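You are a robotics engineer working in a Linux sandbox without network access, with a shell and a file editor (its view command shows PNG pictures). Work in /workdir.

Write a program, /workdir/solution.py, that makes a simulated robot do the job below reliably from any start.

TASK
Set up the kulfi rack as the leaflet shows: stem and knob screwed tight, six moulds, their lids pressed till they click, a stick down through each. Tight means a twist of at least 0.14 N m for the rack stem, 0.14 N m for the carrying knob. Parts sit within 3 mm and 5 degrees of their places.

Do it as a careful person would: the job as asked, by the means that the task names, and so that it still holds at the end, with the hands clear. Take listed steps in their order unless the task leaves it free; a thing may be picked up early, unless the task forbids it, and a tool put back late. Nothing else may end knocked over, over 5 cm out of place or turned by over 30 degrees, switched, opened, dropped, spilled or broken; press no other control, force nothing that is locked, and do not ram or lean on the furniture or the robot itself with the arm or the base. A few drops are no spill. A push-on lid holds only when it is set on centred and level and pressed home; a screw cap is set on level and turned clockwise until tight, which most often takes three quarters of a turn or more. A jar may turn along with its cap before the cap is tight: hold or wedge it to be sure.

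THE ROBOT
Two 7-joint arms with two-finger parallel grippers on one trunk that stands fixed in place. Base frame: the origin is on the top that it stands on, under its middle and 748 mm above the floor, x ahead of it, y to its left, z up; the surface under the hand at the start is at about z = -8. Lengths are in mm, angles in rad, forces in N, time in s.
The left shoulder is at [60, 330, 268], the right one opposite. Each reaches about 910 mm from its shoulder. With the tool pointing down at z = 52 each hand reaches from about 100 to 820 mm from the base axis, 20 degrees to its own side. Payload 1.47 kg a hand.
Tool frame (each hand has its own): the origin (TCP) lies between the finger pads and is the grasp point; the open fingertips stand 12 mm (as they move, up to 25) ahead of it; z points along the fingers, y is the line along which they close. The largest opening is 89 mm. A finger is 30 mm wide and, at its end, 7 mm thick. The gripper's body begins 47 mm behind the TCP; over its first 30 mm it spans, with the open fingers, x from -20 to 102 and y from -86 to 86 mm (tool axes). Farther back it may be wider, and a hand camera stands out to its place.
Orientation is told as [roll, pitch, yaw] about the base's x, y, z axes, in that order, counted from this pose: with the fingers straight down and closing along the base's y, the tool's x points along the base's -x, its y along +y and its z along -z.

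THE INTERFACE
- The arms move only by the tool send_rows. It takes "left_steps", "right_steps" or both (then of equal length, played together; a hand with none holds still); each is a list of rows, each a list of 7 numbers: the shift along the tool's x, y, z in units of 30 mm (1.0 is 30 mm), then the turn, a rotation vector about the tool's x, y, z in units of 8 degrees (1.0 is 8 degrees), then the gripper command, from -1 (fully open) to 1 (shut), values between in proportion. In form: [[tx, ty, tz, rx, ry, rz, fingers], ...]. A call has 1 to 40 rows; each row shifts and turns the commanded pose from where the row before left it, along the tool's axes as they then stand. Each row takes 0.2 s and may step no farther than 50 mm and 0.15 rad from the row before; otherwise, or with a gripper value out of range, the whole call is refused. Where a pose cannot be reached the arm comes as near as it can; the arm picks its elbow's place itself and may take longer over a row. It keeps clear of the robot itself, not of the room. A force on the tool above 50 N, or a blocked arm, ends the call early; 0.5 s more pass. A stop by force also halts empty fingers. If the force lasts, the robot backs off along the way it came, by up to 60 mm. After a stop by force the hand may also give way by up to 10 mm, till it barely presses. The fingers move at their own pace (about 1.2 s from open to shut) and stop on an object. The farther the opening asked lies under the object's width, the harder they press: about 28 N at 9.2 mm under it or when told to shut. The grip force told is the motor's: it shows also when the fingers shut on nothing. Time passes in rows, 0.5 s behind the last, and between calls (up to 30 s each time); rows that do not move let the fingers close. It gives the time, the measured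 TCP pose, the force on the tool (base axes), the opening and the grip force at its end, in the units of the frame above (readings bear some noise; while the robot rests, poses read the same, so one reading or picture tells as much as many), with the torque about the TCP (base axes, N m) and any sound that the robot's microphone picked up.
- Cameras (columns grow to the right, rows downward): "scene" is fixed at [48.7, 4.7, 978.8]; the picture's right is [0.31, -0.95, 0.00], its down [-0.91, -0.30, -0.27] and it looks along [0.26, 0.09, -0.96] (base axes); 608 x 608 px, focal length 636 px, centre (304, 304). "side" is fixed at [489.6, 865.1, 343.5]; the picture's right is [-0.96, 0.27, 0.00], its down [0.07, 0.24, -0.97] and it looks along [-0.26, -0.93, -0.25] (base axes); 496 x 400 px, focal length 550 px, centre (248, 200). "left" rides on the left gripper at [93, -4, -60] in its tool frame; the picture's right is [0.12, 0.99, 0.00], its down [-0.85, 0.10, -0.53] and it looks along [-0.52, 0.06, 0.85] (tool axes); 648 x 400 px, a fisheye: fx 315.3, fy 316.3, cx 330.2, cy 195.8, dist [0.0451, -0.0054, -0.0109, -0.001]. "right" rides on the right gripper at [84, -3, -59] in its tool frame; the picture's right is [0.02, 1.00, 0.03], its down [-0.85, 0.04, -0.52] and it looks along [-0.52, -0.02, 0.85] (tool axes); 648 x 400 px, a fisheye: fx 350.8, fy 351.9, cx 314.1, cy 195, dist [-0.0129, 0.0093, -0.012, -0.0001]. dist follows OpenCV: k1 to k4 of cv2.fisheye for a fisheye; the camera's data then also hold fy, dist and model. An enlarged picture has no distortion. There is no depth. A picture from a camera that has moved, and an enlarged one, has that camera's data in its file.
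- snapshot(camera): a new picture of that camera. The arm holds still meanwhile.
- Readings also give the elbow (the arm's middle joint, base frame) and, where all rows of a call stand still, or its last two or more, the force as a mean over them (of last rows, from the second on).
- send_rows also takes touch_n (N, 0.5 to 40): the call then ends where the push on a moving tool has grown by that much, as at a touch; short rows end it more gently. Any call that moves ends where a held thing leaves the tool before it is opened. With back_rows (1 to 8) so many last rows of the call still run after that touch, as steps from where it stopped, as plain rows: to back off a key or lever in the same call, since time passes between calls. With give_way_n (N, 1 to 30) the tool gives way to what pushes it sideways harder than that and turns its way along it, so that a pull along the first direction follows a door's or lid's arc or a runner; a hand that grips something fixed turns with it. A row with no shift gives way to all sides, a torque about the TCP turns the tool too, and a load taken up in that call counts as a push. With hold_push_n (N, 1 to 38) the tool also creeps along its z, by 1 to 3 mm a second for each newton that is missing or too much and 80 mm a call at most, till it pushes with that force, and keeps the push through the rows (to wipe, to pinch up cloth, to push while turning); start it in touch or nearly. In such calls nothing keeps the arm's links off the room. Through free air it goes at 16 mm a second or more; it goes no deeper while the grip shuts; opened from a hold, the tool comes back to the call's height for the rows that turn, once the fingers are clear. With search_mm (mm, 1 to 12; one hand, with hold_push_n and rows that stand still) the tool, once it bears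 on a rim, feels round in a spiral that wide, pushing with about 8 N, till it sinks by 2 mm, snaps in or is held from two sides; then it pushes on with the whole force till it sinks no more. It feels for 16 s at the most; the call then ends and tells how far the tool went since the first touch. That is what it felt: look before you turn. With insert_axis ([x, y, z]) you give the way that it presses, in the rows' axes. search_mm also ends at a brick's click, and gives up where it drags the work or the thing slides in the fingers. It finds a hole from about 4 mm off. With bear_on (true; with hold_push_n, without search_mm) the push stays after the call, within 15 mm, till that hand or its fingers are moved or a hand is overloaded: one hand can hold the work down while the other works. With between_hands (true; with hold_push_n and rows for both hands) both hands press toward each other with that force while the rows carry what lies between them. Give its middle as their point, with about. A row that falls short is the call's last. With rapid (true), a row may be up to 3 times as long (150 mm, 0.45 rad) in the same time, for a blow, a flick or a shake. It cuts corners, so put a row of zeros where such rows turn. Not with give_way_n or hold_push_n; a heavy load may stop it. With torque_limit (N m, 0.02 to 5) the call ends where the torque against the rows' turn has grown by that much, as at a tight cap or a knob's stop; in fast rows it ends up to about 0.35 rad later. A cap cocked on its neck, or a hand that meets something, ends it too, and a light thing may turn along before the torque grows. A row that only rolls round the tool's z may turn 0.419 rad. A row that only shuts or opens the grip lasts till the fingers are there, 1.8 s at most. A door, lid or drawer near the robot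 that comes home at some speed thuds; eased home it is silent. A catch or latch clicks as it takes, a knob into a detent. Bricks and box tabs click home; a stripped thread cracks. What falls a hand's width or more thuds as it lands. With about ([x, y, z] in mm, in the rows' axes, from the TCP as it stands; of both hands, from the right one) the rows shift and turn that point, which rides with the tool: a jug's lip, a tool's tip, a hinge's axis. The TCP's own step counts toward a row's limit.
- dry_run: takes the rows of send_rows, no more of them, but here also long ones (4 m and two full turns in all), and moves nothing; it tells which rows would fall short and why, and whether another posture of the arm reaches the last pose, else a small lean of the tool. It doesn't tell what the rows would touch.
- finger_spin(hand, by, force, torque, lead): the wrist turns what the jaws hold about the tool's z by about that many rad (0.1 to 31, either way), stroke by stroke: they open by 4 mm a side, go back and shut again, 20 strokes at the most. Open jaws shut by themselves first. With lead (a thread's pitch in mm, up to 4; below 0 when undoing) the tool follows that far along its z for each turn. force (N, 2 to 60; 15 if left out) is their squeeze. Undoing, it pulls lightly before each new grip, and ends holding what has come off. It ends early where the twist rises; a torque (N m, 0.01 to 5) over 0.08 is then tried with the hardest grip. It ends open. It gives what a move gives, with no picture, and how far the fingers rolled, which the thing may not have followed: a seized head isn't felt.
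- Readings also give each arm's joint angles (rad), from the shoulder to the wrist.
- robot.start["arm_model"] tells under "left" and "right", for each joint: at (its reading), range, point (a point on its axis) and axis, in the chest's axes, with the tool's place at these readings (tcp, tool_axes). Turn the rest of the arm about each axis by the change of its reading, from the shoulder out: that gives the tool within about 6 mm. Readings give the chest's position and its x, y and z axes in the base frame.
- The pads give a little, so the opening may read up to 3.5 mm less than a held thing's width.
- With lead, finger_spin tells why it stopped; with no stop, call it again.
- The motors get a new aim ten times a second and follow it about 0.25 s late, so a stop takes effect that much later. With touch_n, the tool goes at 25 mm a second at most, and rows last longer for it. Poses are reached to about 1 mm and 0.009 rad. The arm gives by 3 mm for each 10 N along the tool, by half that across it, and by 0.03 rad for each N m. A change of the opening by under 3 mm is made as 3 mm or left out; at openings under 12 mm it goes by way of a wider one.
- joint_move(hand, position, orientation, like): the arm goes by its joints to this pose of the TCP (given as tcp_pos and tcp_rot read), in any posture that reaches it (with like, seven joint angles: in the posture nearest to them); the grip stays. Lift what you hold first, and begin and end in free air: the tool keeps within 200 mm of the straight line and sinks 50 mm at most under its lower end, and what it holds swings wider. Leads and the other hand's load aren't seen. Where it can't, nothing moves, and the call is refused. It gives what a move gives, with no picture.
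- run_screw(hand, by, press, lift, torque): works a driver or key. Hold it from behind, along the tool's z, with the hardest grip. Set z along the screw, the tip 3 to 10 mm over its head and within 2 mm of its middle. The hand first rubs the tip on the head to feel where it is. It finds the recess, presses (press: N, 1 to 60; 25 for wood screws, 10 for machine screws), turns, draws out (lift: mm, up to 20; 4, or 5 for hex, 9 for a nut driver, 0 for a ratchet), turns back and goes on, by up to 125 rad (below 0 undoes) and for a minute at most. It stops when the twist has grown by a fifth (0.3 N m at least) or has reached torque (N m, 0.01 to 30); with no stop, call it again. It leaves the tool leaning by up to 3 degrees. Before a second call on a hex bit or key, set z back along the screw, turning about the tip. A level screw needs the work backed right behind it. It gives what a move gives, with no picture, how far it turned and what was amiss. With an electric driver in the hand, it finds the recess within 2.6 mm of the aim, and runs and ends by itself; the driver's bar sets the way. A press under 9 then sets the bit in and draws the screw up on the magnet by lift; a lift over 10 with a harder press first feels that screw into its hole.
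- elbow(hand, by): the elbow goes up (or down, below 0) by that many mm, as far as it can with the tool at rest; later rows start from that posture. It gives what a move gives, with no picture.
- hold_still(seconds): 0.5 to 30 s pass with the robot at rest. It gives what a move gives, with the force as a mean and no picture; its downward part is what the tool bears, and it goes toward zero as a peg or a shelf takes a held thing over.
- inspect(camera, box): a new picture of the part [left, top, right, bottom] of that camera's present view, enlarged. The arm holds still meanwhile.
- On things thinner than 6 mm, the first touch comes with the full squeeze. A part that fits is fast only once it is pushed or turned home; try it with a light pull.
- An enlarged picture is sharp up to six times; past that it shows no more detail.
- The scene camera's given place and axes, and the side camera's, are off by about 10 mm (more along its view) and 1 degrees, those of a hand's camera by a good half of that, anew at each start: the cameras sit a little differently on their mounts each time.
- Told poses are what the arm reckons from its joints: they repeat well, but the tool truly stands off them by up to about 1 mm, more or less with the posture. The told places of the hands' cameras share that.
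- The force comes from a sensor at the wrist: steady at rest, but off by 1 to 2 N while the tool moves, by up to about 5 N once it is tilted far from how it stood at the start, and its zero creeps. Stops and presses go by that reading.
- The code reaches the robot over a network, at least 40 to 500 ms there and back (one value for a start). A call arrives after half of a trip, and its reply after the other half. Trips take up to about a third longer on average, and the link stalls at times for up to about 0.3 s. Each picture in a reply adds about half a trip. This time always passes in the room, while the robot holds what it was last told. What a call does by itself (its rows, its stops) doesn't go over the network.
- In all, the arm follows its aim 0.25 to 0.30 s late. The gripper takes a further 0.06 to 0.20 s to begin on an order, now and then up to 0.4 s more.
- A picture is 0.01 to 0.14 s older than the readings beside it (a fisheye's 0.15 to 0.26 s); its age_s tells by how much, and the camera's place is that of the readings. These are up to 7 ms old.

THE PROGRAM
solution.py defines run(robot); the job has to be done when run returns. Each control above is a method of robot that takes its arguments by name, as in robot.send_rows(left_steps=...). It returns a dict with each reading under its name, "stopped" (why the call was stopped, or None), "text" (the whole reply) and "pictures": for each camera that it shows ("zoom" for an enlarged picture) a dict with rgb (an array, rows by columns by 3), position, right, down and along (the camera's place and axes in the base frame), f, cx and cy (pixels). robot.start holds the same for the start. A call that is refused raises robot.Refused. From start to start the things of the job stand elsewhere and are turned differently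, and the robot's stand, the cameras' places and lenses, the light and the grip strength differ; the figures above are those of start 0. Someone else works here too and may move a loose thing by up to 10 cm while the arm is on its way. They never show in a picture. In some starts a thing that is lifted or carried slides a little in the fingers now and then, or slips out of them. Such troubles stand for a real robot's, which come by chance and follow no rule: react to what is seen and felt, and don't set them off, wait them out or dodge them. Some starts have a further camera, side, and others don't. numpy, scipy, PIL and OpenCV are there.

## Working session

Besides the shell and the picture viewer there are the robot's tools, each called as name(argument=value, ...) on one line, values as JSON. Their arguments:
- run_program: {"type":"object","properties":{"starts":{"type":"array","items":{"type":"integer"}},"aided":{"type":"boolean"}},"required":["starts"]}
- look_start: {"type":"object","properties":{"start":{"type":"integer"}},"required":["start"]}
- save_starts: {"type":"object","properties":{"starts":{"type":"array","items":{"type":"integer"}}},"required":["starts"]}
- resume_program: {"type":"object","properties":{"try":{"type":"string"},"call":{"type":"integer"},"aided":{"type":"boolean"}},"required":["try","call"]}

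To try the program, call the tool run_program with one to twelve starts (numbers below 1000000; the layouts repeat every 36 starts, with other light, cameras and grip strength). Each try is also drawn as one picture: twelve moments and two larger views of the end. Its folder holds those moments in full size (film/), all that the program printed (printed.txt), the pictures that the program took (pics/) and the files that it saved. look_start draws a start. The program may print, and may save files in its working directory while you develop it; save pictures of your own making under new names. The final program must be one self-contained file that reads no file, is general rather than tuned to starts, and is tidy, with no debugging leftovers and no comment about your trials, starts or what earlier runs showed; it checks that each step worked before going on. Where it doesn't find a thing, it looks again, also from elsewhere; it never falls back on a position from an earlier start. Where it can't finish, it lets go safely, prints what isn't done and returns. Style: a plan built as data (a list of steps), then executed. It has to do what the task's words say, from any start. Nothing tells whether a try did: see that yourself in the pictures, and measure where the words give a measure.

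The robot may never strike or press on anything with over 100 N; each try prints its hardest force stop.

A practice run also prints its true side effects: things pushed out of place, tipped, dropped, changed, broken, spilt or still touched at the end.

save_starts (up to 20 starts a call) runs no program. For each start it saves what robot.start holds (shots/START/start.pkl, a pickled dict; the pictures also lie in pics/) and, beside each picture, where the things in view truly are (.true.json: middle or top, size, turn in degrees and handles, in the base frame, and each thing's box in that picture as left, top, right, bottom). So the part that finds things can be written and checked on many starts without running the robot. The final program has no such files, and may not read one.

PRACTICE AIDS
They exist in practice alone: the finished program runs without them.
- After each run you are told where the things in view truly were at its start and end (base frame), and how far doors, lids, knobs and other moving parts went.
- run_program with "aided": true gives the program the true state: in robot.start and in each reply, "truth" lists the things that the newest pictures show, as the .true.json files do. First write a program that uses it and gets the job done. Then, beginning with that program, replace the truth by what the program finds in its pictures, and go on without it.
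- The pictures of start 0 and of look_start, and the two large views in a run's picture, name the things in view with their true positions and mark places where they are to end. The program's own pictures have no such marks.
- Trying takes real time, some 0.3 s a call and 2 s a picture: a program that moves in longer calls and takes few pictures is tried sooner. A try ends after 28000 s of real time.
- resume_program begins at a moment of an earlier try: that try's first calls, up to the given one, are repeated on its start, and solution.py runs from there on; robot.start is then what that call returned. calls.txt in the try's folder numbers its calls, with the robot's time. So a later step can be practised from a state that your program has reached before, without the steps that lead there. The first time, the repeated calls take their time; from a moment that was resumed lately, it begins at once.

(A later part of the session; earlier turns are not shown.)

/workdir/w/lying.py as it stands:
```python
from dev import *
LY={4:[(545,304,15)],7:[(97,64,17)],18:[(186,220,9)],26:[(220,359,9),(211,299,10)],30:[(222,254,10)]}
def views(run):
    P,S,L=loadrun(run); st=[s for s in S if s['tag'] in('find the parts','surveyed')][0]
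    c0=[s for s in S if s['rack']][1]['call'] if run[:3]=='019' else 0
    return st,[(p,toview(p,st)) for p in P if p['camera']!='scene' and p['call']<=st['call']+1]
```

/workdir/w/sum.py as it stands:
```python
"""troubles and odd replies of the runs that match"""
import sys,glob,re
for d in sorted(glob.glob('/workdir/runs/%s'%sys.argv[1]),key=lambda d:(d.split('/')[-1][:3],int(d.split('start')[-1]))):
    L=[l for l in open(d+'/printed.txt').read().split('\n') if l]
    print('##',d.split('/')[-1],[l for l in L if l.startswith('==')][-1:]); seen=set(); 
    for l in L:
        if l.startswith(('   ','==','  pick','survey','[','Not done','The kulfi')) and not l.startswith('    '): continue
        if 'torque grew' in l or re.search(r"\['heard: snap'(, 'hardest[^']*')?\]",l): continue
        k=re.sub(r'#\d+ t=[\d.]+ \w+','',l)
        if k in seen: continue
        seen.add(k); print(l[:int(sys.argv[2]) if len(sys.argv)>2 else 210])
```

```bash
cd /workdir/w; python sum.py '027*' 200 | grep -v 'head pan' | head -80; grep -v '^\s*$' ../runs/027_start112/printed.txt | tail -40 | cut -c1-220
```

```text
## 027_start112 ['== [take the hands clear] call 391 sim 866 real 1735 cpu 404']
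put mould 6 in: no mould can be reached
## 027_start115 ['== [take the hands clear] call 747 sim 1416 real 2125 cpu 303']
set the knob on: the fingers missed the knob
set the knob on: the knob stuck 10 mm over its place
  aside right [114.4  68.9  27.4] lean 1.80 open 51
  aside right [ 246.2 -422.2   33.8] lean 0.50 open 59
## 027_start117 ['== [take the hands clear] call 698 sim 1392 real 1887 cpu 213']
  #233 t=460.2 joint_move ['stopped (right hand): the held thing left the tool; the commanded pose is now the measured one']
put mould 2 in: stopped (right hand): the held thing left the tool; the commanded pose is now the measured one
  aside left [ 129.3 -113.9   26. ] lean 1.57 open 58
  #400 t=797.3 send_rows ['stopped in row 5 (left hand): the held thing left the tool; the commanded pose is now the measured one']
set lid 1 on: stopped in row 5 (left hand): the held thing left the tool; the commanded pose is now the measured one
## 027_start119 ['== [take the hands clear] call 698 sim 1207 real 1748 cpu 190']
  steady -16.096166534572177 [21.  -3.  -0.2] []
put mould 5 in: the fingers met something on their way to the mould
set lid 2 on: the fingers missed the lid
set lid 2 on: stopped in row 5 (right hand): the held thing left the tool; the commanded pose is now the measured one
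  #481 REFUSED joint_move it found no way there; nothing moved
  #482 REFUSED joint_move it found no way there; nothing moved
  #483 REFUSED joint_move it found no way there; nothing moved
## 027_start120 ['== [take the hands clear] call 777 sim 1450 real 2020 cpu 239']
  #65 REFUSED joint_move it found no way there; nothing moved
  #66 REFUSED joint_move it found no way there; nothing moved
  #67 REFUSED joint_move it found no way there; nothing moved
  #68 REFUSED joint_move it found no way there; nothing moved
  #69 REFUSED joint_move it found no way there; nothing moved
  #264 REFUSED joint_move it found no way there; nothing moved
  #289 REFUSED joint_move it found no way there; nothing moved
  #290 REFUSED joint_move it found no way there; nothing moved
  #291 REFUSED joint_move it found no way there; nothing moved
  #292 REFUSED joint_move it found no way there; nothing moved
  #293 REFUSED joint_move it found no way there; nothing moved
  #320 REFUSED joint_move it found no way there; nothing moved
  #321 REFUSED joint_move it found no way there; nothing moved
  #322 REFUSED joint_move it found no way there; nothing moved
  #323 REFUSED joint_move it found no way there; nothing moved
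set lid 1 on: the fingers missed the lid
  aside left [ 178.2 -376.2   29.6] lean 0.40 open 65
  aside right [ 306.1 -468.1   33.1] lean 0.26 open 65
  aside right [  91.  -447.1   24.6] lean 1.00 open 65
## 027_start123 ['== [take the hands clear] call 661 sim 1228 real 1746 cpu 184']
  steady -88.46336986085456 [93.  -3.   2.1] ['lid', 'lid']
  aside right [381.3  71.   30.8] lean 0.13 open 60
  aside right [336.  -26.7  30.8] lean 0.26 open 60
set lid 6 on: the fingers missed the lid
## 027_start129 ['== [take the hands clear] call 709 sim 1287 real 1863 cpu 219']
  #335 t=582.2 send_rows ['heard: thud', 'stopped in row 6 (left hand): the held thing left the tool; the commanded pose is now the measured one']
put mould 5 in: stopped in row 6 (left hand): the held thing left the tool; the commanded pose is now the measured one
  #337 t=584.6 joint_move ['stopped (left hand): the held thing left the tool; the commanded pose is now the measured one']
put mould 5 in: stopped (left hand): the held thing left the tool; the commanded pose is now the measured one
  aside right [341.3 267.1  30.6] lean 1.30 open 56
  #394 REFUSED joint_move it found no way there; nothing moved
## 027_start134 ['== [take the hands clear] call 872 sim 1751 real 2518 cpu 539']
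  aside right [228.1 296.2  19.4] lean 1.80 open 51
  aside left [193.5 358.9  21.6] lean 2.10 open 56
## 027_start138 ['== [take the hands clear] call 678 sim 1250 real 2028 cpu 295']
  aside right [192.3 258.8  25.1] lean 1.80 open 58
## 027_start140 ['== [take the hands clear] call 662 sim 1376 real 1886 cpu 169']
  steady -31.510368923083206 [ 33. -15.  -0.] []
set lid 2 on: the rack has been moved
## 027_start141 ['== [take the hands clear] call 776 sim 1495 real 2147 cpu 306']
  #323 t=645.8 joint_move ['heard: thud', 'stopped (left hand): the held thing left the tool; the commanded pose is now the measured one']
put mould 4 in: stopped (left hand): the held thing left the tool; the commanded pose is now the measured one
put mould 5 in: the mould isn't where it was
put stick 6 in: the stick isn't where it was
## 027_start198 ['== [take the hands clear] call 821 sim 1496 real 2158 cpu 340']
  steady -76.5223272325101 [81. -3.  1.] []
  aside right [152.9 222.8  32.7] lean 1.57 open 58
  #425 REFUSED joint_move it found no way there; nothing moved
set lid 3 on: the lid isn't seen in its place
set lid 5 on: the rack has been moved
  #665 t=1233.5 send_rows ['stopped in row 6 (left hand): the held thing left the tool; the commanded pose is now the measured one']
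put stick 3 in: stopped in row 6 (left hand): the held thing left the tool; the commanded pose is now the measured one
  #724 t=1331.1 send_rows ['stopped in row 5 (left hand): the held thing left the tool; the commanded pose is now the measured one']
put stick 4 in: stopped in row 5 (left hand): the held thing left the tool; the commanded pose is now the measured one
   rack [297.   20.3   2.3] [ 0.1 -0.1 40.3] share 0.76
   held foot [ 0.  -0.6  0.5] turn 0.2 share 0.85
   rests at -1.1 [0.3 0.1 0.3]
   examine mould [349.6  64.5  49.6] tilt 0.4 moved [ 0.6  0.1 -1. ] share 0.94 True
== [put mould 1 in] call 297 sim 659 real 1231 cpu 222
  pick left [117.2  54.   84.6] lean 0.26 open 62
   examine mould [113.6  55.8  36.3] tilt 0.6 moved [-0.9  0.1 -0.3] share 0.94 True
   rack [297.7  20.1   2.2] [ 0.   0.  40.3] share 0.72
   held foot [-0.1  0.3  0. ] turn 0.2 share 0.84
   rests at -0.8 [ 0.4 -0.3  0.8]
   examine mould [285.   88.1  49.9] tilt 0.4 moved [-0.3  0.8 -0.5] share 0.97 True
== [put mould 2 in] call 319 sim 698 real 1276 cpu 226
  pick left [367.1 224.8  92.5] lean 0.26 open 62
   examine mould [363.6 221.5  44.4] tilt 0.6 moved [-0.9 -1.4 -0.1] share 0.89 True
   rack [297.9  20.6   1.8] [ 0.1 -0.  40.3] share 0.74
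   held foot [-0.2 -0.2  0.1] turn 0.1 share 0.91
   rests at -0.3 [ 0.6 -0.9  0.7]
   examine mould [232.7  43.3  50. ] tilt 0.3 moved [-0.7 -0.1 -0.1] share 0.92 True
== [put mould 3 in] call 340 sim 736 real 1317 cpu 230
  pick right [122.3 151.4  83.9] lean 0.26 open 62
   examine mould [119.5 151.6  36.5] tilt 0.5 moved [0.4 0.1 0.6] share 0.90 True
   rack [298.   20.6   2.4] [ 0.1  0.  40.3] share 0.73
   held foot [-0.4 -0.2  0.1] turn 0.2 share 0.83
   rests at -0.7 [0.6 0.7 0.2]
   examine mould [245.3 -24.3  50. ] tilt 0.3 moved [-0.4 -0.5 -0.5] share 0.92 True
== [put mould 4 in] call 368 sim 790 real 1368 cpu 234
  pick right [293.6 296.   92.5] lean 0.26 open 62
   examine mould [293.3 299.2  44.5] tilt 0.5 moved [0.1 0.1 0. ] share 0.93 True
   rack [298.   20.3   2.5] [ 0.2  0.1 40.3] share 0.66
   held foot [-0.2 -0.1  0.1] turn 0.1 share 0.84
   rests at -0.8 [ 0.5  0.7 -0.3]
   examine mould [310.7 -47.4  49.9] tilt 0.3 moved [ 0.3 -0.2 -0.6] share 0.93 True
== [put mould 5 in] call 390 sim 830 real 1411 cpu 239
put mould 6 in: no mould can be reached
put mould 6 in: no mould can be reached
put mould 6 in: no mould can be reached
put mould 6 in: no mould can be reached
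== [put the held part down] call 390 sim 830 real 1720 cpu 404
== [take the hands clear] call 391 sim 866 real 1735 cpu 404
Not done: put mould 6 in; set lid 1 on; click lid 1 home; set lid 2 on; click lid 2 home; set lid 3 on; click lid 3 home; set lid 4 on; click lid 4 home; set lid 5 on; click lid 5 home; set lid 6 on; click lid 6 home; pu
```

View /workdir/runs/027_start112/film.png

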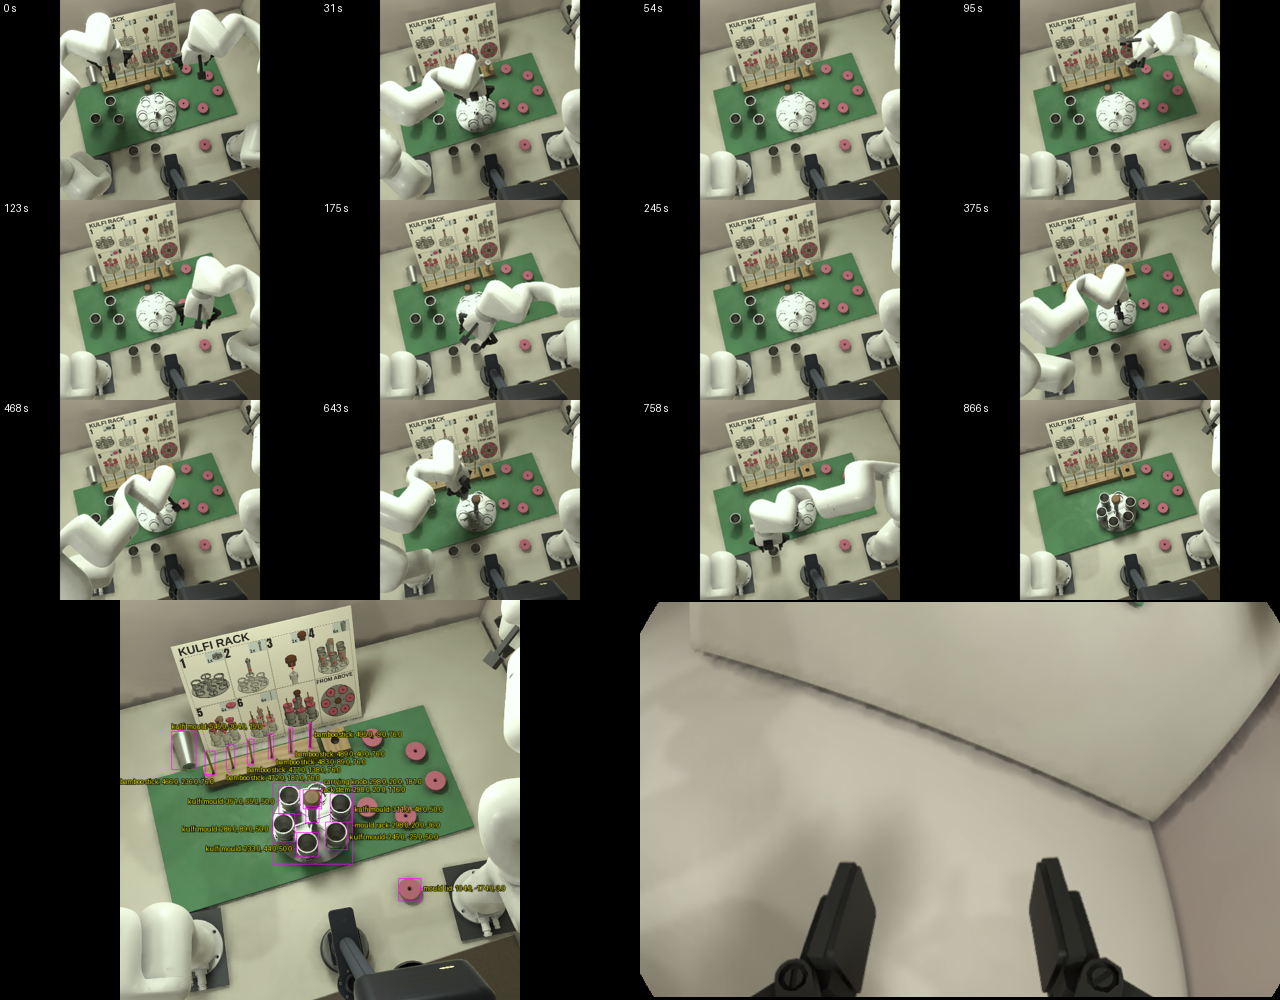

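```bash
cd /workdir && cat src/i_handle.py
```

```text
# ---------------------------------------------------------------- handling parts

# Groups of leans that a hand may have from the axis of what it holds, from the most natural on.
LEANS = ((0.0, 0.13, 0.26), (0.4, -0.25, -0.5), (-0.7, -0.85, -1.0), (-1.15, -1.3, -np.pi / 2))
ANY_LEANS = LEANS + ((1.2, np.pi / 2, 1.8), (-1.8, -2.1, -2.4, 2.1), (np.pi, -2.8))
SPARES = (14, 7)    # how much wider than a part the fingers open
PICK_RISE = 100 * EZ
TOUCH = 4.0


def steepest(poses):
    """Of some tool poses, the one that points down the most."""
    return poses[poses[:, 2, 2].argmin()]


class Handler:
    """Takes parts up and puts them down."""

    def __init__(self, scout):
        self.scout, self.pilot, self.world, self.hands = scout, scout.pilot, scout.world, scout.hands
        self.failures = []      # tool poses at which a part couldn't be taken

    def holder(self):
        return next((hand for hand in self.hands if hand.held), None)

    def failures_at(self, part):
        return [pose for pose in self.failures if norm(pose[:3, 3] - part.on_axis(part.hold.height)) < 35]

    def approach(self, hand, part, poses, rise, bonus=0.0, things=None):
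        """The best station for taking or leaving a part at one of some tool poses, or None."""
        things = self.world.things(part) if things is None else things
        bonus -= 20 * sum((poses[:, :3, 1] @ failure[:3, 1]) ** 8 for failure in self.failures_at(part))
        for spare in SPARES:
            balls = hand.balls(part.width, part.width + spare)
            station = self.pilot.station(hand, poses, rise, balls, things, bonus + 0.5 * spare, -1 if hand.held else 1)
            if station:
                return replace(station, part=part, opening=part.width + spare)
        return None

    def reach(self, choose, what):
        station = self.pilot.go(choose)
        if station is None:
            raise NoWay(f"{what} can't be reached")
        return station

    def grasp(self, hand, part, lean, bonus=0.0, things=None):
        """A station for taking a part with some lean: as deep as the ground allows, or else with the very tips."""
        poses, palm = part.pose @ SPINS @ part.grip(lean), hand.palm()
        if gap_to_solids(placed(poses[:1], palm), palm[:, 3], part.solids())[0] < 5:
            return None
        poses, spot = [steepest(poses)] if part.lying else poses, part.on_axis(part.hold.height)
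        ground = self.world.ground(spot) + 1.5
        if spot[2] < ground + 4 and part.lying and abs(poses[0][2, 0]) > 0.15:
            return None
        stations = (self.approach(hand, part, np.array([kept_above(pose, part.width, floor) for pose in poses]),
                                  PICK_RISE, bonus - cost, things)
                    for floor, cost in ((ground, 0), (spot[2] - 3, 12)) if floor >= ground)
        return next(filter(None, stations), None)

    def choose_pick(self, parts, delivery, groups=LEANS):
        """A station at the first of some parts that can be taken with a grip for which delivery has a station too."""
        for leans in groups:
            onward = [(hand, lean, delivery(hand, parts[0].grip(lean))) for hand in self.hands for lean in leans]
            for part in parts:
                station = best(self.grasp(hand, part, lean, then.merit) for hand, lean, then in onward if then)
                if station:
                    return station
        return None

    def descend(self, station, goal):
        """Bring the open fingers down round a part; round one that lies they may bear lightly on the ground."""
        hand, part, up = station.hand, station.part, unit(station.rise)
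        hand.move(shift(up * (part.hold.depth + 28 + part.lying * part.shape.radius)) @ goal, stride=10)
        touched = hand.feel(shift(-4.5 * EZ * part.lying) @ goal, TOUCH + 1)
        if up @ (hand.pose - goal)[:3, 3] > 3 + part.lying:
            station.withdraw()
            raise Trouble(f"the fingers met something on their way to the {part.kind}")
        if touched and part.lying:
            hand.move(shift(-2 * EZ) @ hand.pose)

    def pick(self, station):
        """From its hover, take a loose part up."""
        hand, part = station.hand, station.part
        grip = inverse(part.pose) @ station.pose
        hand.grip(station.opening)
        hand.move(shift(0.6 * station.rise) @ station.pose)
        hand.settle()
        try:
            if not self.scout.examine(hand, part, LIKELY):
                raise Trouble(f"the {part.kind} isn't where it was")
            self.descend(station, part.pose @ grip)
            hand.grip(0)
            if not hand.spans(part):
                raise Trouble(f"the fingers missed the {part.kind}")
        except Trouble:
            self.failures.append(station.pose)
            self.release(station)
            self.scout.lose(hand, part)
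            raise
        self.world.loose.remove(part)
        hand.held = part.moved(inverse(hand.pose))
        station.withdraw()
        self.check_grip(hand)

    def berths(self, part, tilt, height, reserved):
        """Poses a little over free spots of the mat, for leaving a part at a tilt and taking it by its top later."""
        world, rest = self.world, part.shape.rest(tilt, part.scale)
        laid = [Part(part.kind, shift(spot + height * EZ) @ spin @ rest, part.scale)
                for spot in world.free_spots(part, reserved) for spin in SPINS[::2]]
        lean = -np.pi / 2 if part.kind == "stick" else -0.7
        return [there.pose for there in laid
                if not tilt or any(self.grasp(hand, there, lean, things=world.things(part)) for hand in self.hands)]

    def landings(self, part, reserved=()):
        """For each way to leave a part, the best first, what gives the station for it from a hand and its grip."""
        def landing(berths, hand, grip):
            turned = inverse(berths[0]) @ steepest(berths[0] @ SPINS @ grip)
            return self.approach(hand, part, berths @ turned, PICK_RISE)

        ways = [(tilt, 3) for tilt in part.shape.tilts if tilt < np.pi]
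        ways = (self.berths(part, tilt, height, reserved) for tilt, height in ways + [(max(ways)[0], 20)])
        return (partial(landing, berths) for berths in ways if berths)

    def put_down(self, station):
        """From its hover, set the held part down, and see how it comes to rest."""
        hand = station.hand
        hand.move(shift(20 * EZ) @ station.pose)
        hand.feel(shift(-12 * EZ) @ station.pose, TOUCH)
        self.check_grip(hand)
        self.scout.lost_near = hand.load.middle
        self.release(station)
        self.scout.survey()

    def unload(self, reserved=()):
        """Put down what a hand holds, if anything."""
        hand = self.holder()
        if hand:
            stations = (self.pilot.go(partial(landing, hand, inverse(hand.held.pose)))
                        for landing in self.landings(hand.held, reserved))
            station = next(filter(None, stations), None)
            if station is None:
                raise NoWay("no free place can be reached")
            self.put_down(station)

    def set_aside(self, parts, reserved=()):
        """Move one of some parts to a roomy place, and leave it upright if one grip can turn it so far."""
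        for part in parts:
            for landing in self.landings(part, reserved):
                for part.taken_at in range(len(part.shape.holds)):
                    station = self.pilot.go(partial(self.choose_pick, [part], landing, ANY_LEANS))
                    if station:
                        print("  aside", station.hand.name, station.pose[:3, 3], "lean %.2f" % angle_between(station.pose[:3, 2], -part.pose[:3, 2]), "open %.0f" % station.opening)  # DEV
                        self.pick(station)
                        return self.unload(reserved)
            part.taken_at = 0
        raise NoWay(f"no {parts[0].kind} can be reached")

    @staticmethod
    def check_grip(hand):
        if not hand.spans(hand.held):
            raise Trouble(f"the {hand.held.kind} has slipped out")

    @staticmethod
    def release(station):
        station.hand.grip(station.opening)
        station.hand.held = None
        station.withdraw()

    def recover(self):
        """After a trouble, note whether a part has left the fingers, and over what place."""
        hand = self.holder()
        if hand:
            hand.settle()
            if not hand.spans(hand.held):
                self.scout.lost_near, hand.held = hand.load.middle, None
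```

```bash
cd /workdir && cat src/f_world.py
```

```text
# ---------------------------------------------------------------- the room

SHOULDERS = (shift((60, 330, 0)), shift((60, -330, 0)))
ROBOT_BODY = [*(post(np.eye(4), *piece) for piece in ((57, -20, 55), (45, 55, 85), (22, 85, 130), (44, 130, 1400))),
              box(np.eye(4), (-95, -28, 78), (72, 28, 115)), box(np.eye(4), (-400, -100, -20), (-30, 100, 1400)),
              *(post(foot, radius, 0, top) for foot in SHOULDERS for radius, top in ((66, 11), (52, 150)))]


class World:
    """What is known of the table. The mat's pose is the middle of its top, with x away from the robot."""

    def __init__(self):
        self.mat = self.mat_half = None
        self.leaflet_span = -310, 310
        self.rack = None
        self.loose = []
        self.surveyed = False

    @property
    def scale(self):
        return self.rack.scale

    @property
    def leaflet(self):
        """The frame of the leaflet, which leans back behind the mat; z runs up the sheet."""
        return self.mat @ shift((195, 0, -MAT_THICKNESS)) @ turn(EY * np.radians(29.5))

    def inside_mat(self, points):
        """How far points lie within the mat's edge; below zero off the mat."""
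        return (self.mat_half - np.abs(carry(inverse(self.mat), points)[..., :2])).min(-1)

    def ground(self, points):
        return self.mat[2, 3] - MAT_THICKNESS * (self.inside_mat(points) < 0)

    def floor(self):
        """The mat, the table and the plates that the arms stand on."""
        return [box(self.mat, (*-self.mat_half, -50), (*self.mat_half, 0)),
                box(self.mat, (-2000, -2000, -500), (2000, 2000, -MAT_THICKNESS)),
                *(box(foot, (-81, -81, -20), (81, 81, 0)) for foot in SHOULDERS)]

    def fixtures(self):
        """The robot's body, the two walls, the things on the next table, and the leaflet."""
        right, left = self.leaflet_span
        return ROBOT_BODY + [box(self.mat, (-2000, -1200, -500), (2000, -580, 2000)),
                             box(self.mat, (400, -2000, -500), (1000, 2000, 2000)),
                             box(self.mat, (-2000, 640, -500), (2000, 2000, 200)),
                             box(self.leaflet, (-10, right, -80), (200, left, 350))]

    def things(self, *without):
        return [solid for thing in filter(None, [self.rack, *self.loose]) if thing not in without
                for solid in thing.solids()]

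    def obstacles(self):
        """The kit as solids; till it has been surveyed, all the space in which it may stand."""
        if self.surveyed:
            return self.things()
        return [box(self.mat, (x, -2000, -50), (2000, 2000, top)) for x, top in ((-2000, 95), (50, 150))]

    def parts(self, kind):
        return [part for part in self.loose if part.kind == kind]

    def free_spots(self, part, reserved=()):
        """A few roomy places on the mat to which a part may be moved."""
        grid = carry(self.mat, [(x, y, 0) for x in range(-200, 201, 20) for y in range(-400, 401, 20)])
        grid = grid[self.inside_mat(grid) > 25 + part.shape.height / 2]
        solids = *self.fixtures(), *self.things(part), *reserved
        room = np.min([solid.distance(grid + 12 * EZ) for solid in solids], 0)
        spots = []
        for k in np.argsort(0.05 * np.abs(grid[:, 1]) - np.minimum(room, 110)):
            if room[k] > max(45, 20 + part.shape.height / 2) and all(norm(grid[k] - spot) > 80 for spot in spots):
                spots.append(grid[k])
        return spots[:4]

    def footing(self, offsets=np.zeros(3)):
        """How far all of the rack's seats stand within the mat's edge, if it is shifted by some offsets."""
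        seats = np.array([self.rack.member("mould", seat).pose[:3, 3] for seat in range(len(SEATS))])
        return self.inside_mat(offsets[..., None, :] + seats).min(-1)

    def room_for_rack(self):
        """A near place where the rack stands firmly on the mat, and the loose parts that are in its way."""
        centre, radius = self.rack.pose[:3, 3], PLATE_RADIUS * self.scale
        offsets = np.array([(x, y, 0) for x in range(-201, 202, 6) for y in range(-201, 202, 6)], float)
        movable = [part for part in self.loose if part.kind in ("mould", "lid")]
        fixed = self.fixtures() + self.things(self.rack, *movable)
        room = np.min([solid.distance(centre + offsets + 20 * EZ) for solid in fixed], 0)
        met = np.zeros((len(movable), len(offsets)), bool)
        for row, part in zip(met, movable):
            points = (part.hull() - centre) * (1, 1, 0)
            nearest = np.clip(points @ offsets.T / norm(offsets) ** 2, 0, 1)[..., None] * offsets
            row[:] = norm(points[:, None] - nearest).min(0) < min(radius + 8, norm(points).min() - 0.5)
        k = np.argmin(norm(offsets) + 70 * met.sum(0) + 3 * np.maximum(radius + 60 - room, 0)
                      + 1e4 * (self.footing(offsets) < 3))
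        return np.append((centre + offsets[k])[:2], self.mat[2, 3]), list(itertools.compress(movable, met[:, k]))

    def tops(self, place):
        """The heights at which something may lie on the rack or a block near a place."""
        carriers = [self.rack, *(part for part in self.loose if isinstance(part.shape, Block)),
                    *(self.rack.member(kind, seat) for kind, seat in self.rack.fitted if kind in ("mould", "lid"))]
        return {4 * round(thing.top[2] / 4) for thing in carriers
                if thing.solids()[0].distance(np.append(place[:2], thing.pose[2, 3] + 5)) < 35}

    def outlines(self, eye):
        """Points along the edges of all that is known."""
        under = self.mat @ shift(-EZ * MAT_THICKNESS)
        rim, _ = Block(tuple(self.mat_half), MAT_THICKNESS, "", ()).outline(carry(inverse(under), eye))
        return np.vstack([carry(under, rim), *(edge_points(thing, eye) for thing in (self.rack, *self.loose))])

    def filled(self, *without, fallen=False):
        """The solids that no other part can be in; one that has fallen may be among the rack's rings."""
        return self.fixtures() + self.things(*without)[fallen:]

    def has_room(self, part, fallen=False):
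        """Whether a part can be where it seems to be; one that has fallen may have pushed others a little aside."""
        core = 0.7 * part.hull() + 0.3 * part.middle if isinstance(part.shape, Shape) else part.middle
        solids = self.filled(*self.standing_at(part.contents()), fallen=fallen)
        return np.any([solid.distance(core) < 0 for solid in solids], 0).mean() <= 0.3 * fallen

    def handiness(self, part):
        """How well a part's top can be got at: with room round it, high up, and toward the robot."""
        return min(60, *(solid.distance(part.top) for solid in self.filled())) + part.top @ (-0.1, 0, 0.5)

    def add(self, part):
        """Note a part; at first, a block is taken to be full till a look shows otherwise."""
        contents = [] if self.surveyed else part.contents()
        self.loose = [other for other in self.loose if other not in self.standing_at(contents)] + [part, *contents]

    def standing_at(self, places):
        """The loose parts that stand where some others would."""
        return [part for part in self.loose if any(norm((part.pose - place.pose)[:3, 3]) < 8 and part.kind == place.kind
                                                   for place in places)]


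# ---------------------------------------------------------------- getting about

STYLES = np.array([(0, 0), (0.7, 0), (-0.7, 0), (1.4, 0), (-1.4, 0)])
SPINS = np.array([turn(EZ * angle) for angle in np.linspace(0, 2 * np.pi, 36, endpoint=False)])
LIFTS = np.arange(0, 281, 35)
# Postures to wait in; they turn the shoulder's bulge to the back, out of the other hand's way.
PARKING = np.array(list(itertools.product([1.8], (-0.5, -0.25, 0.25), np.linspace(-2.8, -1, 19), (1.6, 1.9, 2.2),
                                          [0], [1.4], (-2.4, -0.8, 0.8, 2.4))))
TRAVEL_GAP = 20.0
JOINT_WEIGHTS = np.array([20, 20, 14, 14, 12, 12, 5])


@dataclass
class Station:
    """A tool pose that a hand can reach in a straight line from a hover, and its posture at the hover."""
    hand: Hand
    pose: np.ndarray
    rise: np.ndarray
    joints: np.ndarray
    merit: float
    part: Part = None       # what is taken or left there
    opening: float = None   # how far the fingers have room to open

    @property
    def hover(self):
        return shift(self.rise) @ self.pose

    def withdraw(self):
        """Back the hand straight out, as far as the hover."""
        way, here = unit(self.rise), self.hand.pose
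        self.hand.move(shift(way * (way @ (self.hover - here)[:3, 3])) @ here, stride=20)


def best(stations):
    return max(filter(None, stations), key=lambda station: station.merit, default=None)


class Pilot:
    """Chooses postures and ways that keep clear of everything. One hand works while the other is parked."""

    def __init__(self, hands, world):
        self.hands, self.world = hands, world
        self.working = None
        self.shunned = []
        self.dice = np.random.default_rng(0)

    def other(self, hand):
        return self.hands[hand is self.hands[0]]

    def loaded_balls(self, hand):
        """The hand's balls as it is now, with what it holds."""
        if hand.held is None:
            return hand.balls(hand.width)
        hull = hand.held.hull()
        return np.vstack([hand.balls(hand.width), np.c_[hull, np.ones(len(hull))]])

    def arm_gaps(self, hand, q, balls):
        """For each posture, the least gap beyond a margin: of the arm to the room, and of the robot to itself."""
        world, arm, other = self.world, hand.arm, self.other(hand)
        own, radii, links = arm.balls(q), arm.ball_radii, arm.ball_links
        room = gap_to_solids(own[:, 4:], radii[4:], world.floor() + world.fixtures() + world.obstacles())
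        moving, sizes = np.hstack([own, placed(arm.tool(q), balls)]), np.r_[radii, balls[:, 3]]
        outer = np.r_[links >= 6, np.ones(len(balls), bool)]
        itself = gap_to_balls(moving[:, outer], sizes[outer], own[:, links <= 2], radii[links <= 2])
        far = other.balls(FULL_OPENING)
        far_centres = np.vstack([other.arm.balls(other.parked), placed(other.arm.tool(other.parked), far)])
        across = gap_to_balls(moving, sizes, far_centres, np.r_[radii, far[:, 3]])
        return np.minimum.reduce([room - 8, itself - 18, across - 24])

    def gaps(self, hand, q):
        world, balls = self.world, self.loaded_balls(hand)
        solids = world.floor() + world.fixtures() + world.obstacles()
        return np.minimum(self.arm_gaps(hand, q, balls),
                          gap_to_solids(placed(hand.arm.tool(q), balls), balls[:, 3], solids))

    def station(self, hand, poses, rise, balls, things, bonus=0.0, least_gap=1.0):
        """The best of some tool poses for a hand, each to be reached from a hover that lies off it by rise."""
        world, arm = self.world, hand.arm
        way = np.linspace(0, 1, int(norm(rise) / 15) + 2)[:, None, None, None] * rise
        centres = placed(poses, balls)
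        gaps = gap_to_solids(centres + way, balls[:, 3], world.fixtures() + things, least_gap + 8).min(0)
        fits = (gaps > least_gap) & (gap_to_solids(centres, balls[:, 3], world.floor()) > 0)
        choices = np.flatnonzero(fits & (norm(poses[:, :3, 3] - arm.shoulder) < 900))
        if not len(choices):
            return None
        low, arrived = arm.postures(poses[choices], STYLES)
        good = arrived & (arm.leeway(low) > 0.08)
        low, choices = low[good], np.repeat(choices, len(STYLES))[good]
        if not len(choices):
            return None
        high, arrived = arm.solve(shift(rise) @ poses[choices], low, 6)
        bulky = balls[balls[:, 3] > 10]
        room = np.minimum(self.arm_gaps(hand, low, bulky), self.arm_gaps(hand, high, bulky))
        leeway = np.minimum(arm.leeway(low), arm.leeway(high))
        sway = np.abs(high - low).max(1)
        merit = ((gaps + bonus)[choices] + 0.15 * room + 8 * np.minimum(leeway, 0.4) - 10 * np.maximum(sway - 0.45, 0)
                 - norm((high - hand.joints) * (2, 1, 1, 1, 1, 1, 0.6)) - 3 * (hand is not self.working)
                 - 0.7 * np.abs(high[:, 2]) - 6 * np.maximum(np.abs(high[:, 0]) - 1.7, 0))
        for posture in self.shunned + hand.balked:
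            merit -= 10 * np.exp(-(norm((high - posture) * (1, 1, 1, 1, 1, 1, 0.6)) / 0.6) ** 2)
        good = arrived & (room > 5) & (leeway > 0.08) & (sway < 0.9)
        return next((Station(hand, poses[choices[k]], rise, high[k], merit[k]) for k in np.argsort(-merit)
                     if good[k] and self.arm_gaps(hand, np.array([low[k], high[k]]), balls).min() > 0), None)

    def passable(self, hand, begin, end):
        """Whether the way by the joints is clear; near its ends it may be as close as they are."""
        q = np.linspace(begin, end, int(norm((end - begin) * JOINT_WEIGHTS)) + 6)
        poses = hand.arm.tool(q)
        places, tilts = poses[:, :3, 3], np.arccos(-0.999 * poses[:, 2, 2])
        if (norm(places - np.linspace(places[0], places[-1], len(q))).max() > 170
                or places[:, 2].min() < min(places[0, 2], places[-1, 2]) - 35
                or hand.held and tilts.max() > max(tilts[0], tilts[-1]) + 0.2):
            return False
        gaps = self.gaps(hand, q)
        near_ends = [gaps[k] - 1.5 + 0.1 * norm(places - places[k]) for k in (0, -1)]
        return bool(np.all(gaps > np.minimum(TRAVEL_GAP, np.minimum(*near_ends))))

    def ladder(self, hand, q):
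        """The postures straight above one, as far up as the way is free and the arm doesn't sway."""
        rungs = [q]
        for lift in LIFTS[1:]:
            found, arrived = hand.arm.solve((shift(EZ * lift) @ hand.arm.tool(q))[None], rungs[-1:], 4)
            if (not arrived[0] or hand.arm.leeway(found[0]) < min(0.06, hand.arm.leeway(q) - 0.01)
                    or np.abs(found[0] - rungs[-1]).max() > 0.17):
                break
            rungs.append(found[0])
        gaps = self.gaps(hand, np.array(rungs))
        return rungs[:np.cumprod(gaps > min(gaps[0] - 1, 2)).sum()]

    def route(self, hand, *ladders):
        """A way from one ladder's foot to another's: how far up, the postures to go through, and how far down."""
        trees = [[(lift, [q]) for lift, q in zip(LIFTS, ladder)] for ladder in ladders]
        pairs = sorted(itertools.product(*trees), key=lambda pair: sum(lift + 100 * bool(lift) for lift, _ in pair))
        for (up, out), (down, back) in pairs:
            if self.passable(hand, out[0], back[0]):
                return up, out + back, down
        for spread in np.linspace(0.2, 0.8, 600):
            begin, end = (tree[self.dice.integers(len(tree))][1][-1] for tree in trees)
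            q = begin + self.dice.random() * (end - begin) + spread * self.dice.normal(size=7)
            if hand.arm.leeway(q) < 0.1 or self.gaps(hand, q[None])[0] < TRAVEL_GAP:
                continue
            grown = []
            for tree in trees:
                lift, path = min(tree, key=lambda branch: norm((branch[1][-1] - q) * JOINT_WEIGHTS))
                if self.passable(hand, path[-1], q):
                    tree.append((lift, path + [q]))
                    grown.append(tree[-1])
            if len(grown) == 2:
                (up, out), (down, back) = grown
                return up, out + back[-2::-1], down
        raise NoWay("no clear way was found")

    def swing(self, hand, pose, joints, splits=2):
        """Go by the joints; a move that is refused as a whole is tried in halves."""
        try:
            hand.swing(pose, joints)
        except NoWay:
            if not splits:
                raise
            halfway = (hand.joints + joints) / 2
            self.swing(hand, hand.arm.tool(halfway), halfway, splits - 1)
            self.swing(hand, pose, joints, splits - 1)

    def travel(self, hand, pose, joints):
        ladder = self.ladder(hand, joints)
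        up, route, down = self.route(hand, self.ladder(hand, hand.joints), ladder)
        try:
            if up:
                hand.move(shift(EZ * up) @ hand.pose)
        except NoWay:
            _, route, down = self.route(hand, [hand.joints], ladder)
        for stop in route[1:-1]:
            self.swing(hand, hand.arm.tool(stop), stop)
        self.swing(hand, shift(EZ * down) @ pose, route[-1])
        if down:
            hand.move(pose)

    def park(self):
        hand = self.working
        if hand is not None:
            self.travel(hand, hand.arm.tool(hand.parked), hand.parked)
        self.working = None

    def go(self, choose):
        """Take a hand to the hover of the station that choose gives, after parking the other hand."""
        self.shunned = []
        for _ in range(5):
            station = choose()
            if station is None:
                return None
            if station.hand is not self.working:
                self.park()
            self.working = station.hand
            try:
                self.travel(station.hand, station.hover, station.joints)
                return station
            except NoWay:
                self.shunned.append(station.joints)
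        return None

    def choose_parking(self, hand):
        """Move a hand off to its own end of the mat, where it will wait from now on."""
        aside = -hand.arm.side * carry(inverse(self.world.mat), hand.arm.tool(PARKING)[:, :3, 3])[:, 1]
        merit = (np.minimum(aside, 520) + 20 * np.minimum(self.gaps(hand, PARKING), 30)
                 - 8 * norm(PARKING - hand.joints) - 150 * PARKING[:, 1])
        self.travel(hand, hand.arm.tool(PARKING[merit.argmax()]), PARKING[merit.argmax()])
        hand.parked = hand.joints

    def lookout(self, hand, target, distance, slants, bearing=None):
        """A station from which a hand's camera faces a target, if it can at the first slant and from that bearing."""
        camera = frame(np.array([EY, EX, -EZ]).T * (-1, -1, 1), EZ * distance)
        poses = np.concatenate([shift(target) @ SPINS @ turn(EY * slant) @ camera for slant in slants])
        wish = np.zeros(len(SPINS)) if bearing is None else 12 * SPINS[:, :3, 0] @ heading(bearing)
        bonus = np.concatenate([wish - 4 * k for k in range(len(slants))])
        balls = self.loaded_balls(hand) if hand.held else hand.balls(hand.width, FULL_OPENING)
        return self.station(hand, poses @ inverse(hand.camera), 0 * EZ, balls, self.world.obstacles(), bonus, 12)
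```

```bash
cd /workdir && cat w/dev.py w/dry.py; cat w/t54.py; grep -v '^\s*$' runs/027_start112/printed.txt | head -60 | cut -c1-200
```

```text
import glob,pickle,sys
from mont import mont
from truth import truth,start
exec(compile(''.join(open(f).read() for f in sorted(glob.glob('/workdir/src/*.py'))),'/workdir/w/_all.py','exec'))
open('/workdir/w/_all.py','w').write(''.join(open(f).read() for f in sorted(glob.glob('/workdir/src/*.py'))))
np.set_printoptions(suppress=True,precision=2,linewidth=170)
def canvas(v,g=1): return (255*(v.rgb[...,::-1]/255)**g).astype(np.uint8).copy()
def dots(im,px,c=(0,0,255),r=0):
    for p in np.clip(np.atleast_2d(px),-99,9999): cv2.circle(im,(int(round(p[0])),int(round(p[1]))),r,c,-1 if r<3 else 1)
    return im
import json
def loadpic(f):
    p=json.load(open(f[:-4]+'.json')); p['rgb']=cv2.imread(f)[...,::-1].copy(); return p
def loadrun(name):
    """pictures of a run with the readings before them; states"""
    d=glob.glob('/workdir/runs/%s'%name)[0]; log,states=pickle.load(open(d+'/log.pkl','rb'))
    files=[f for f in sorted(glob.glob(d+'/pics/*.png'),key=lambda f:int(f.split('/')[-1].split('_')[0])) if not f.split('/')[-1].startswith('000')]
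    out=[]; last=None
    for n,(name,k,o) in enumerate(log):
        if isinstance(o,str): continue
        if 'left_tcp_pos' in o: last=o
        if name in('snapshot','inspect'):
            out.append(dict(call=n+1,camera=k['camera'],zoom=name=='inspect',file=files[len(out)] if len(out)<len(files) else None,meta=list(o['pictures'].values())[0],readings=last,truth=o.get('truth'),notes=o.get('notes',[])))
    return out,states,log
class FH:
    def __init__(s,r,name): s.link=type('L',(),dict(readings=r)); s.name=name
    reading=Hand.reading; pose=Hand.pose; width=Hand.width; fingers=Hand.fingers
def toview(p,st):
    pic=dict(p['meta'],rgb=cv2.imread(p['file'])[...,::-1].copy())
    if p['camera'] not in HANDS: return View(pic)
    return View(pic,st['hands'][HANDS.index(p['camera'])]['correction'],FH(p['readings'],p['camera']).fingers())
def draw(im,v,outline,pose,c=(0,0,255)):
    pts,_=outline(carry(inverse(pose),v.eye)); return dots(im,v.project(carry(pose,pts)),c)
NAMES={'mould':'kulfi mould','lid':'mould lid','knob':'carrying knob','stem':'rack stem','stick':'bamboo stick','stem block':'rack stem','stick block':'bamboo stick'}
def mkworld(st):
    w=World(); w.mat,w.mat_half=st['mat'].copy(),st['half']; w.rack=Rack(*st['rack']); w.surveyed=True; w.leaflet_span=st.get('span',(-230,230)); w.loose=[Part(k,p,w.scale) for k,p in st['loose']]; return w
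def dev_note(*a,**k): pass
def dev_state(*a,**k): pass
def state_before(S,call):
    return ([s for s in S if s['call']<=call and s['rack']] or [S[-1]])[-1]
def noted(run,tag):
    P,S,L=loadrun(run); ref=np.cumsum([isinstance(l[2],str) for l in L])
    for p in P:
        p['n']=p['call']-ref[p['call']-1]
        for t,k in p['notes']:
            if t==tag: yield p,k,dict(state_before(S,p['n']),hands=S[-1]['hands'])
def drawmet(v,thing,solids=(),im=None,txt=''):
    im=canvas(v) if im is None else im; local=inverse(v.pose)@sized(thing.pose,thing.scale); P,T=in_sight(v,thing,solids)(inverse(local)[:3,3])
    if len(P):
        px,n=trace(v,local,P,T); s=v.shows(px); px,n=px[s],n[s]; pm=v.focal[0]/norm(carry(local,P[s].mean(0)))
        o,w=nearest_edges(v,px,n,max(2,0.6*pm)); met=(w>0)&(np.abs(o)<max(0.8,0.35*pm)); dots(im,px[met],(0,255,255),1); dots(im,px[~met],(255,0,0),1)
    cv2.putText(im,txt,(5,20),0,0.6,(0,0,255),2); return im
"""the whole plan on a kinematic stand-in, with true places"""
from tw import *
import dev
YAW={4:[5],7:[195],18:[175],26:[180,170],30:[170]}
from lying import LY
def dry(i):
    t0=time.time(); w,p,hands=truth_world(i); link=hands[0].link
    for c,y in zip(LY.get(i,[]),YAW.get(i,[])):
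        c=np.array(c,float); w.add(Part('mould',shift((*c[:2],w.mat[2,3]-8))@turn(EZ*np.radians(y))@SHAPES['mould'].rest(1.485,w.scale),w.scale))
    w.leaflet_span=(-230,215 if i==4 else 230)
    for g in sorted(g for g in glob.glob('/workdir/runs/*/log.pkl') if int(g.split('start')[1].split('/')[0])%36==i)[::-1]:
        try: st=[s for s in pickle.load(open(g,'rb'))[1] if s['tag'] in('find the parts','surveyed')][0]
        except Exception: continue
        w.mat,w.mat_half=st['mat'],st['half']; w.leaflet_span=st.get('span',w.leaflet_span); w.rack=Rack(*st['rack'])
        P=[Part(k,q,w.scale) for k,q in st['loose']]; w.loose=[q for q in w.loose if q.lying or (q.kind[:5]=='stick' and not any(r.kind=='stick' for r in P))]+[q for q in P if q.tilt<1]; break
    for h in hands: p.choose_parking(h)
    job=Job.__new__(Job); job.hands,job.world,job.pilot=hands,w,p; sc=job.scout=Scout(link,p); job.handler=Handler(sc); ft=job.fitter=Fitter(job.handler)
    sc.examine=lambda *a:True; sc.track_rack=lambda *a:True; sc.missing=lambda:[]; sc.survey=lambda:None; ft.is_down=lambda *a:True
    ft.sight=lambda hand,seat:w.rack.member(hand.held.kind,seat); ft.wind=lambda st:out.append('roll%.1f'%(ft.roll_room(st.hand,1)-ft.roll_room(st.hand,-1))); ft.clicked=set(range(6))
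    Hand.spans=lambda s,p:True
    def put_down(st): st.hand.move(st.pose); w.add(replace(st.hand.load.moved(shift(-3*EZ)),taken_at=0)); out.append('down%.1f'%st.hand.load.tilt); job.handler.release(st)
    job.handler.put_down=put_down; out=['park%.1f'%h.parked[0] for h in hands]
    def pr(*a,**k):
        if a[0] in('  pick','  aside'): out.append(('ASIDE' if a[0]=='  aside' else '')+a[1][0]+a[3][5:8])
        elif not a[0].startswith(' '): out.append('['+' '.join(map(str,a))+']')
    dev.print=pr
    for step in job.plan()[6:]:
        if len(step)>2 and step[1]==ft.set_on and not w.parts(step[2]): w.rack.fitted.append((step[2],(step+(None,))[3])); out.append('-'); continue
        try: step[1](*step[2:])
        except Trouble as e: out.append('FAIL %s: %s'%(step[0],e)); break
    print(i,' '.join(out),'cpu %.0f'%(time.time()-t0),flush=True)
for i in map(int,sys.argv[1:]): dry(i)
from dev import *
ims={}
for g in sorted(glob.glob('/workdir/runs/02[0-5]*/log.pkl')):
    d=g[:-8]; n=int(d.split('start')[1]); S=[s for s in pickle.load(open(g,'rb'))[1] if s['tag']=='find the mat']
    f=sorted(glob.glob(d+'/pics/*_scene.png'))
    if not S or len(f)<3: continue
    w=World(); w.mat=S[0]['mat']; v=View(loadpic(f[2]))
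    pts=carry(w.leaflet,np.arange(240,-240,-1.8)[:,None]*EY+np.arange(290,-10,-1.8)[:,None,None]*EZ)
    im=v.sample(v.project(pts),v.rgb)[...,::-1].astype(np.uint8).copy(); cv2.putText(im,str(n),(2,14),0,0.5,(0,0,255),1); ims[n%36]=im
L=[ims[k] for k in sorted(ims)]; print(len(L)); L+=[L[0]*0]*(-len(L)%6)
cv2.imwrite('o.png',np.vstack([np.hstack(L[i:i+6]) for i in range(0,len(L),6)]))
== [find the mat] call 1 sim 0 real 2 cpu 1
== [clear the left hand from the view] call 2 sim 4 real 4 cpu 1
== [clear the right hand from the view] call 4 sim 9 real 8 cpu 2
[0.8 0.8 0.9 0.9] [294.8  20.4   2.2] [ 0.   0.  38.9] 1.0701 [ 2.5  2.7 -1.9] [ 0.6 -0.1 -0.3]
== [measure the rack with the left hand] call 20 sim 42 real 70 cpu 16
[0.8 0.8 0.8 0.8] [295.3  20.5   1.7] [ 0.  -0.  38.9] 1.0723 [ 1.5 -4.5  3.9] [-0.6  0.1 -0.6]
== [measure the rack with the right hand] call 38 sim 80 real 129 cpu 25
survey [463.8 -56.   21.7] None right ['stick block', 'stem block', 'lid', 'knob', 'mould', 'stem', 'stick']
   examine stick block [487.   41.2  16.2] tilt 0.0 moved [ 0.3 -0.4 -0.3] share 0.28 False
   examine stick block [483.6  69.2  16.1] tilt 0.0 moved [ 0.1  0.3 -0.4] share 0.47 False
   examine stick block [500.7  38.   16.2] tilt 0.1 moved [ 0.2 -0.  -0. ] share 0.15 False
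   examine stem block [500.3 -72.2  15.1] tilt 0.0 moved [ 0.3 -0.4 -0.2] share 0.85 True
   examine lid [ 496.  -167.7   11.3] tilt 0.3 moved [-0.  -0.1  0.6] share 0.79 True
   examine knob [423.8  42.8  19.6] tilt 0.5 moved [ 0.3 -0.3  0.3] share 0.97 True
survey [ 485.4 -234.7   21.7] None right ['stick block', 'lid', 'mould', 'stick']
   examine lid [ 353.4 -297.1   11.7] tilt 0.3 moved [ 0.  -0.5  0.3] share 0.75 True
   examine lid [ 440.1 -268.2   11.1] tilt 0.1 moved [ 0.1 -0.7 -0.1] share 0.80 True
survey [ 316.6 -255.1   21.7] None right ['stick block', 'lid', 'mould', 'stick']
   examine lid [ 276.9 -203.5   10.6] tilt 2.3 moved [ 0.3 -0.4 -0.3] share 0.84 True
survey [ 157.8 -274.3   21.7] None right ['stick block', 'lid', 'mould', 'stick']
   examine lid [ 103.6 -173.4    2.6] tilt 0.2 moved [-0.2 -0.4 -0.1] share 0.78 True
survey [136.2 -95.6  21.7] None right ['stick block', 'lid', 'mould', 'stick']
survey [295.  -76.4  21.7] None right ['stick block', 'lid', 'mould', 'stick']
   examine lid [ 315.  -116.9   10.6] tilt 0.1 moved [ 0.1 -0.2  0. ] share 0.83 True
survey [442.2 122.7  21.7] None right ['stick block', 'mould', 'stick']
   examine stick block [477.6 115.7  16.8] tilt 0.1 moved [ 0.5 -0.1 -0.3] share 0.88 True
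   examine mould [364.5 223.5  44.5] tilt 0.6 moved [ 0.1 -0.  -0. ] share 0.95 True
survey [273.5 102.3  21.7] None right ['mould']
   examine mould [270.9 196.3  44.7] tilt 0.5 moved [ 0.2 -0.2  0.4] share 0.97 True
survey [420.6 301.4  21.7] None right ['mould']
   examine mould [292.8 298.7  44.5] tilt 0.6 moved [ 0.1 -0.2  0. ] share 0.87 True
survey [251.9 281.   21.7] None right ['mould']
   examine mould [119.2 151.2  35.9] tilt 0.6 moved [ 0.6  0.2 -0. ] share 0.88 True
survey [ 93.  261.8  21.7] None right ['mould']
survey [114.6  83.1  21.7] None right ['mould']
   examine mould [115.   55.2  36.6] tilt 0.4 moved [-0.6 -0.6  0.5] share 0.95 True
   fallen mould False [546.4 304.2  13.9] [1.  0.1 0.1] score 0.24 True
   fallen mould False [499.4  12.2  22.1] [-1.  -0.1 -0. ] score 0.13 False
   fallen mould False [482.1 155.7  23. ] [-1.  -0.1 -0. ] score 0.09 False
   fallen mould False [  12.2 -306.4   14.6] [0.1 1.  0. ] score 0.09 False
   fallen mould False [473.8 232.8  23.3] [-1.  -0.1 -0. ] score 0.09 False
   fallen mould False [539.5 247.6  15.4] [-0.2  1.   0.1] score 0.09 False
   fallen mould False [540.8 317.7  25.4] [1.  0.2 0.1] score 0.09 True
   examine mould [542.9 314.9  25.5] tilt 84.9 moved [ 2.3 -4.   0. ] share 0.16 False
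   examine mould [543.8 308.9  25. ] tilt 85.0 moved [-0.  -0.1 -0.1] share 0.24 False
   fallen mould False [ 117.5 -304.4   14.4] [-0.1 -1.   0.1] score 0.09 False
survey [-36.5 105.8  21.7] None left ['mould']
survey [  -5.6 -152.4   21.7] None left ['mould']
survey [ 224.7 -477.3   21.7] None right ['mould']
survey [ 463.  -448.7   21.7] None right ['mould']
survey [ 668.4 -313.3   21.7] None right ['mould']
survey [580.3 421.4  21.7] None left ['mould']
survey [348.8 504.5  21.7] None left ['mould']
survey [110.5 475.9  21.7] None left ['mould']
   fallen mould False [545.4 303.9  15.3] [1.  0.1 0.1] score 0.24 True
   examine mould [545.6 303.3  14.3] tilt 86.4 moved [ 0.2 -0.3 -2.3] share 0.65 True
   fallen mould False [-118.3  214.4   14.1] [-0.2  1.   0. ] score 0.14 True
   fallen mould False [ 151.5 -568.8   14.9] [-1. -0.  0.] score 0.10 True
   fallen mould False [-32.1 561.1  15.8] [ 0.8  0.6 -0. ] score 0.09 True
   fallen mould False [ -76.9 -122.3   15.1] [ 0.1 -1.   0.1] score 0.09 True
```

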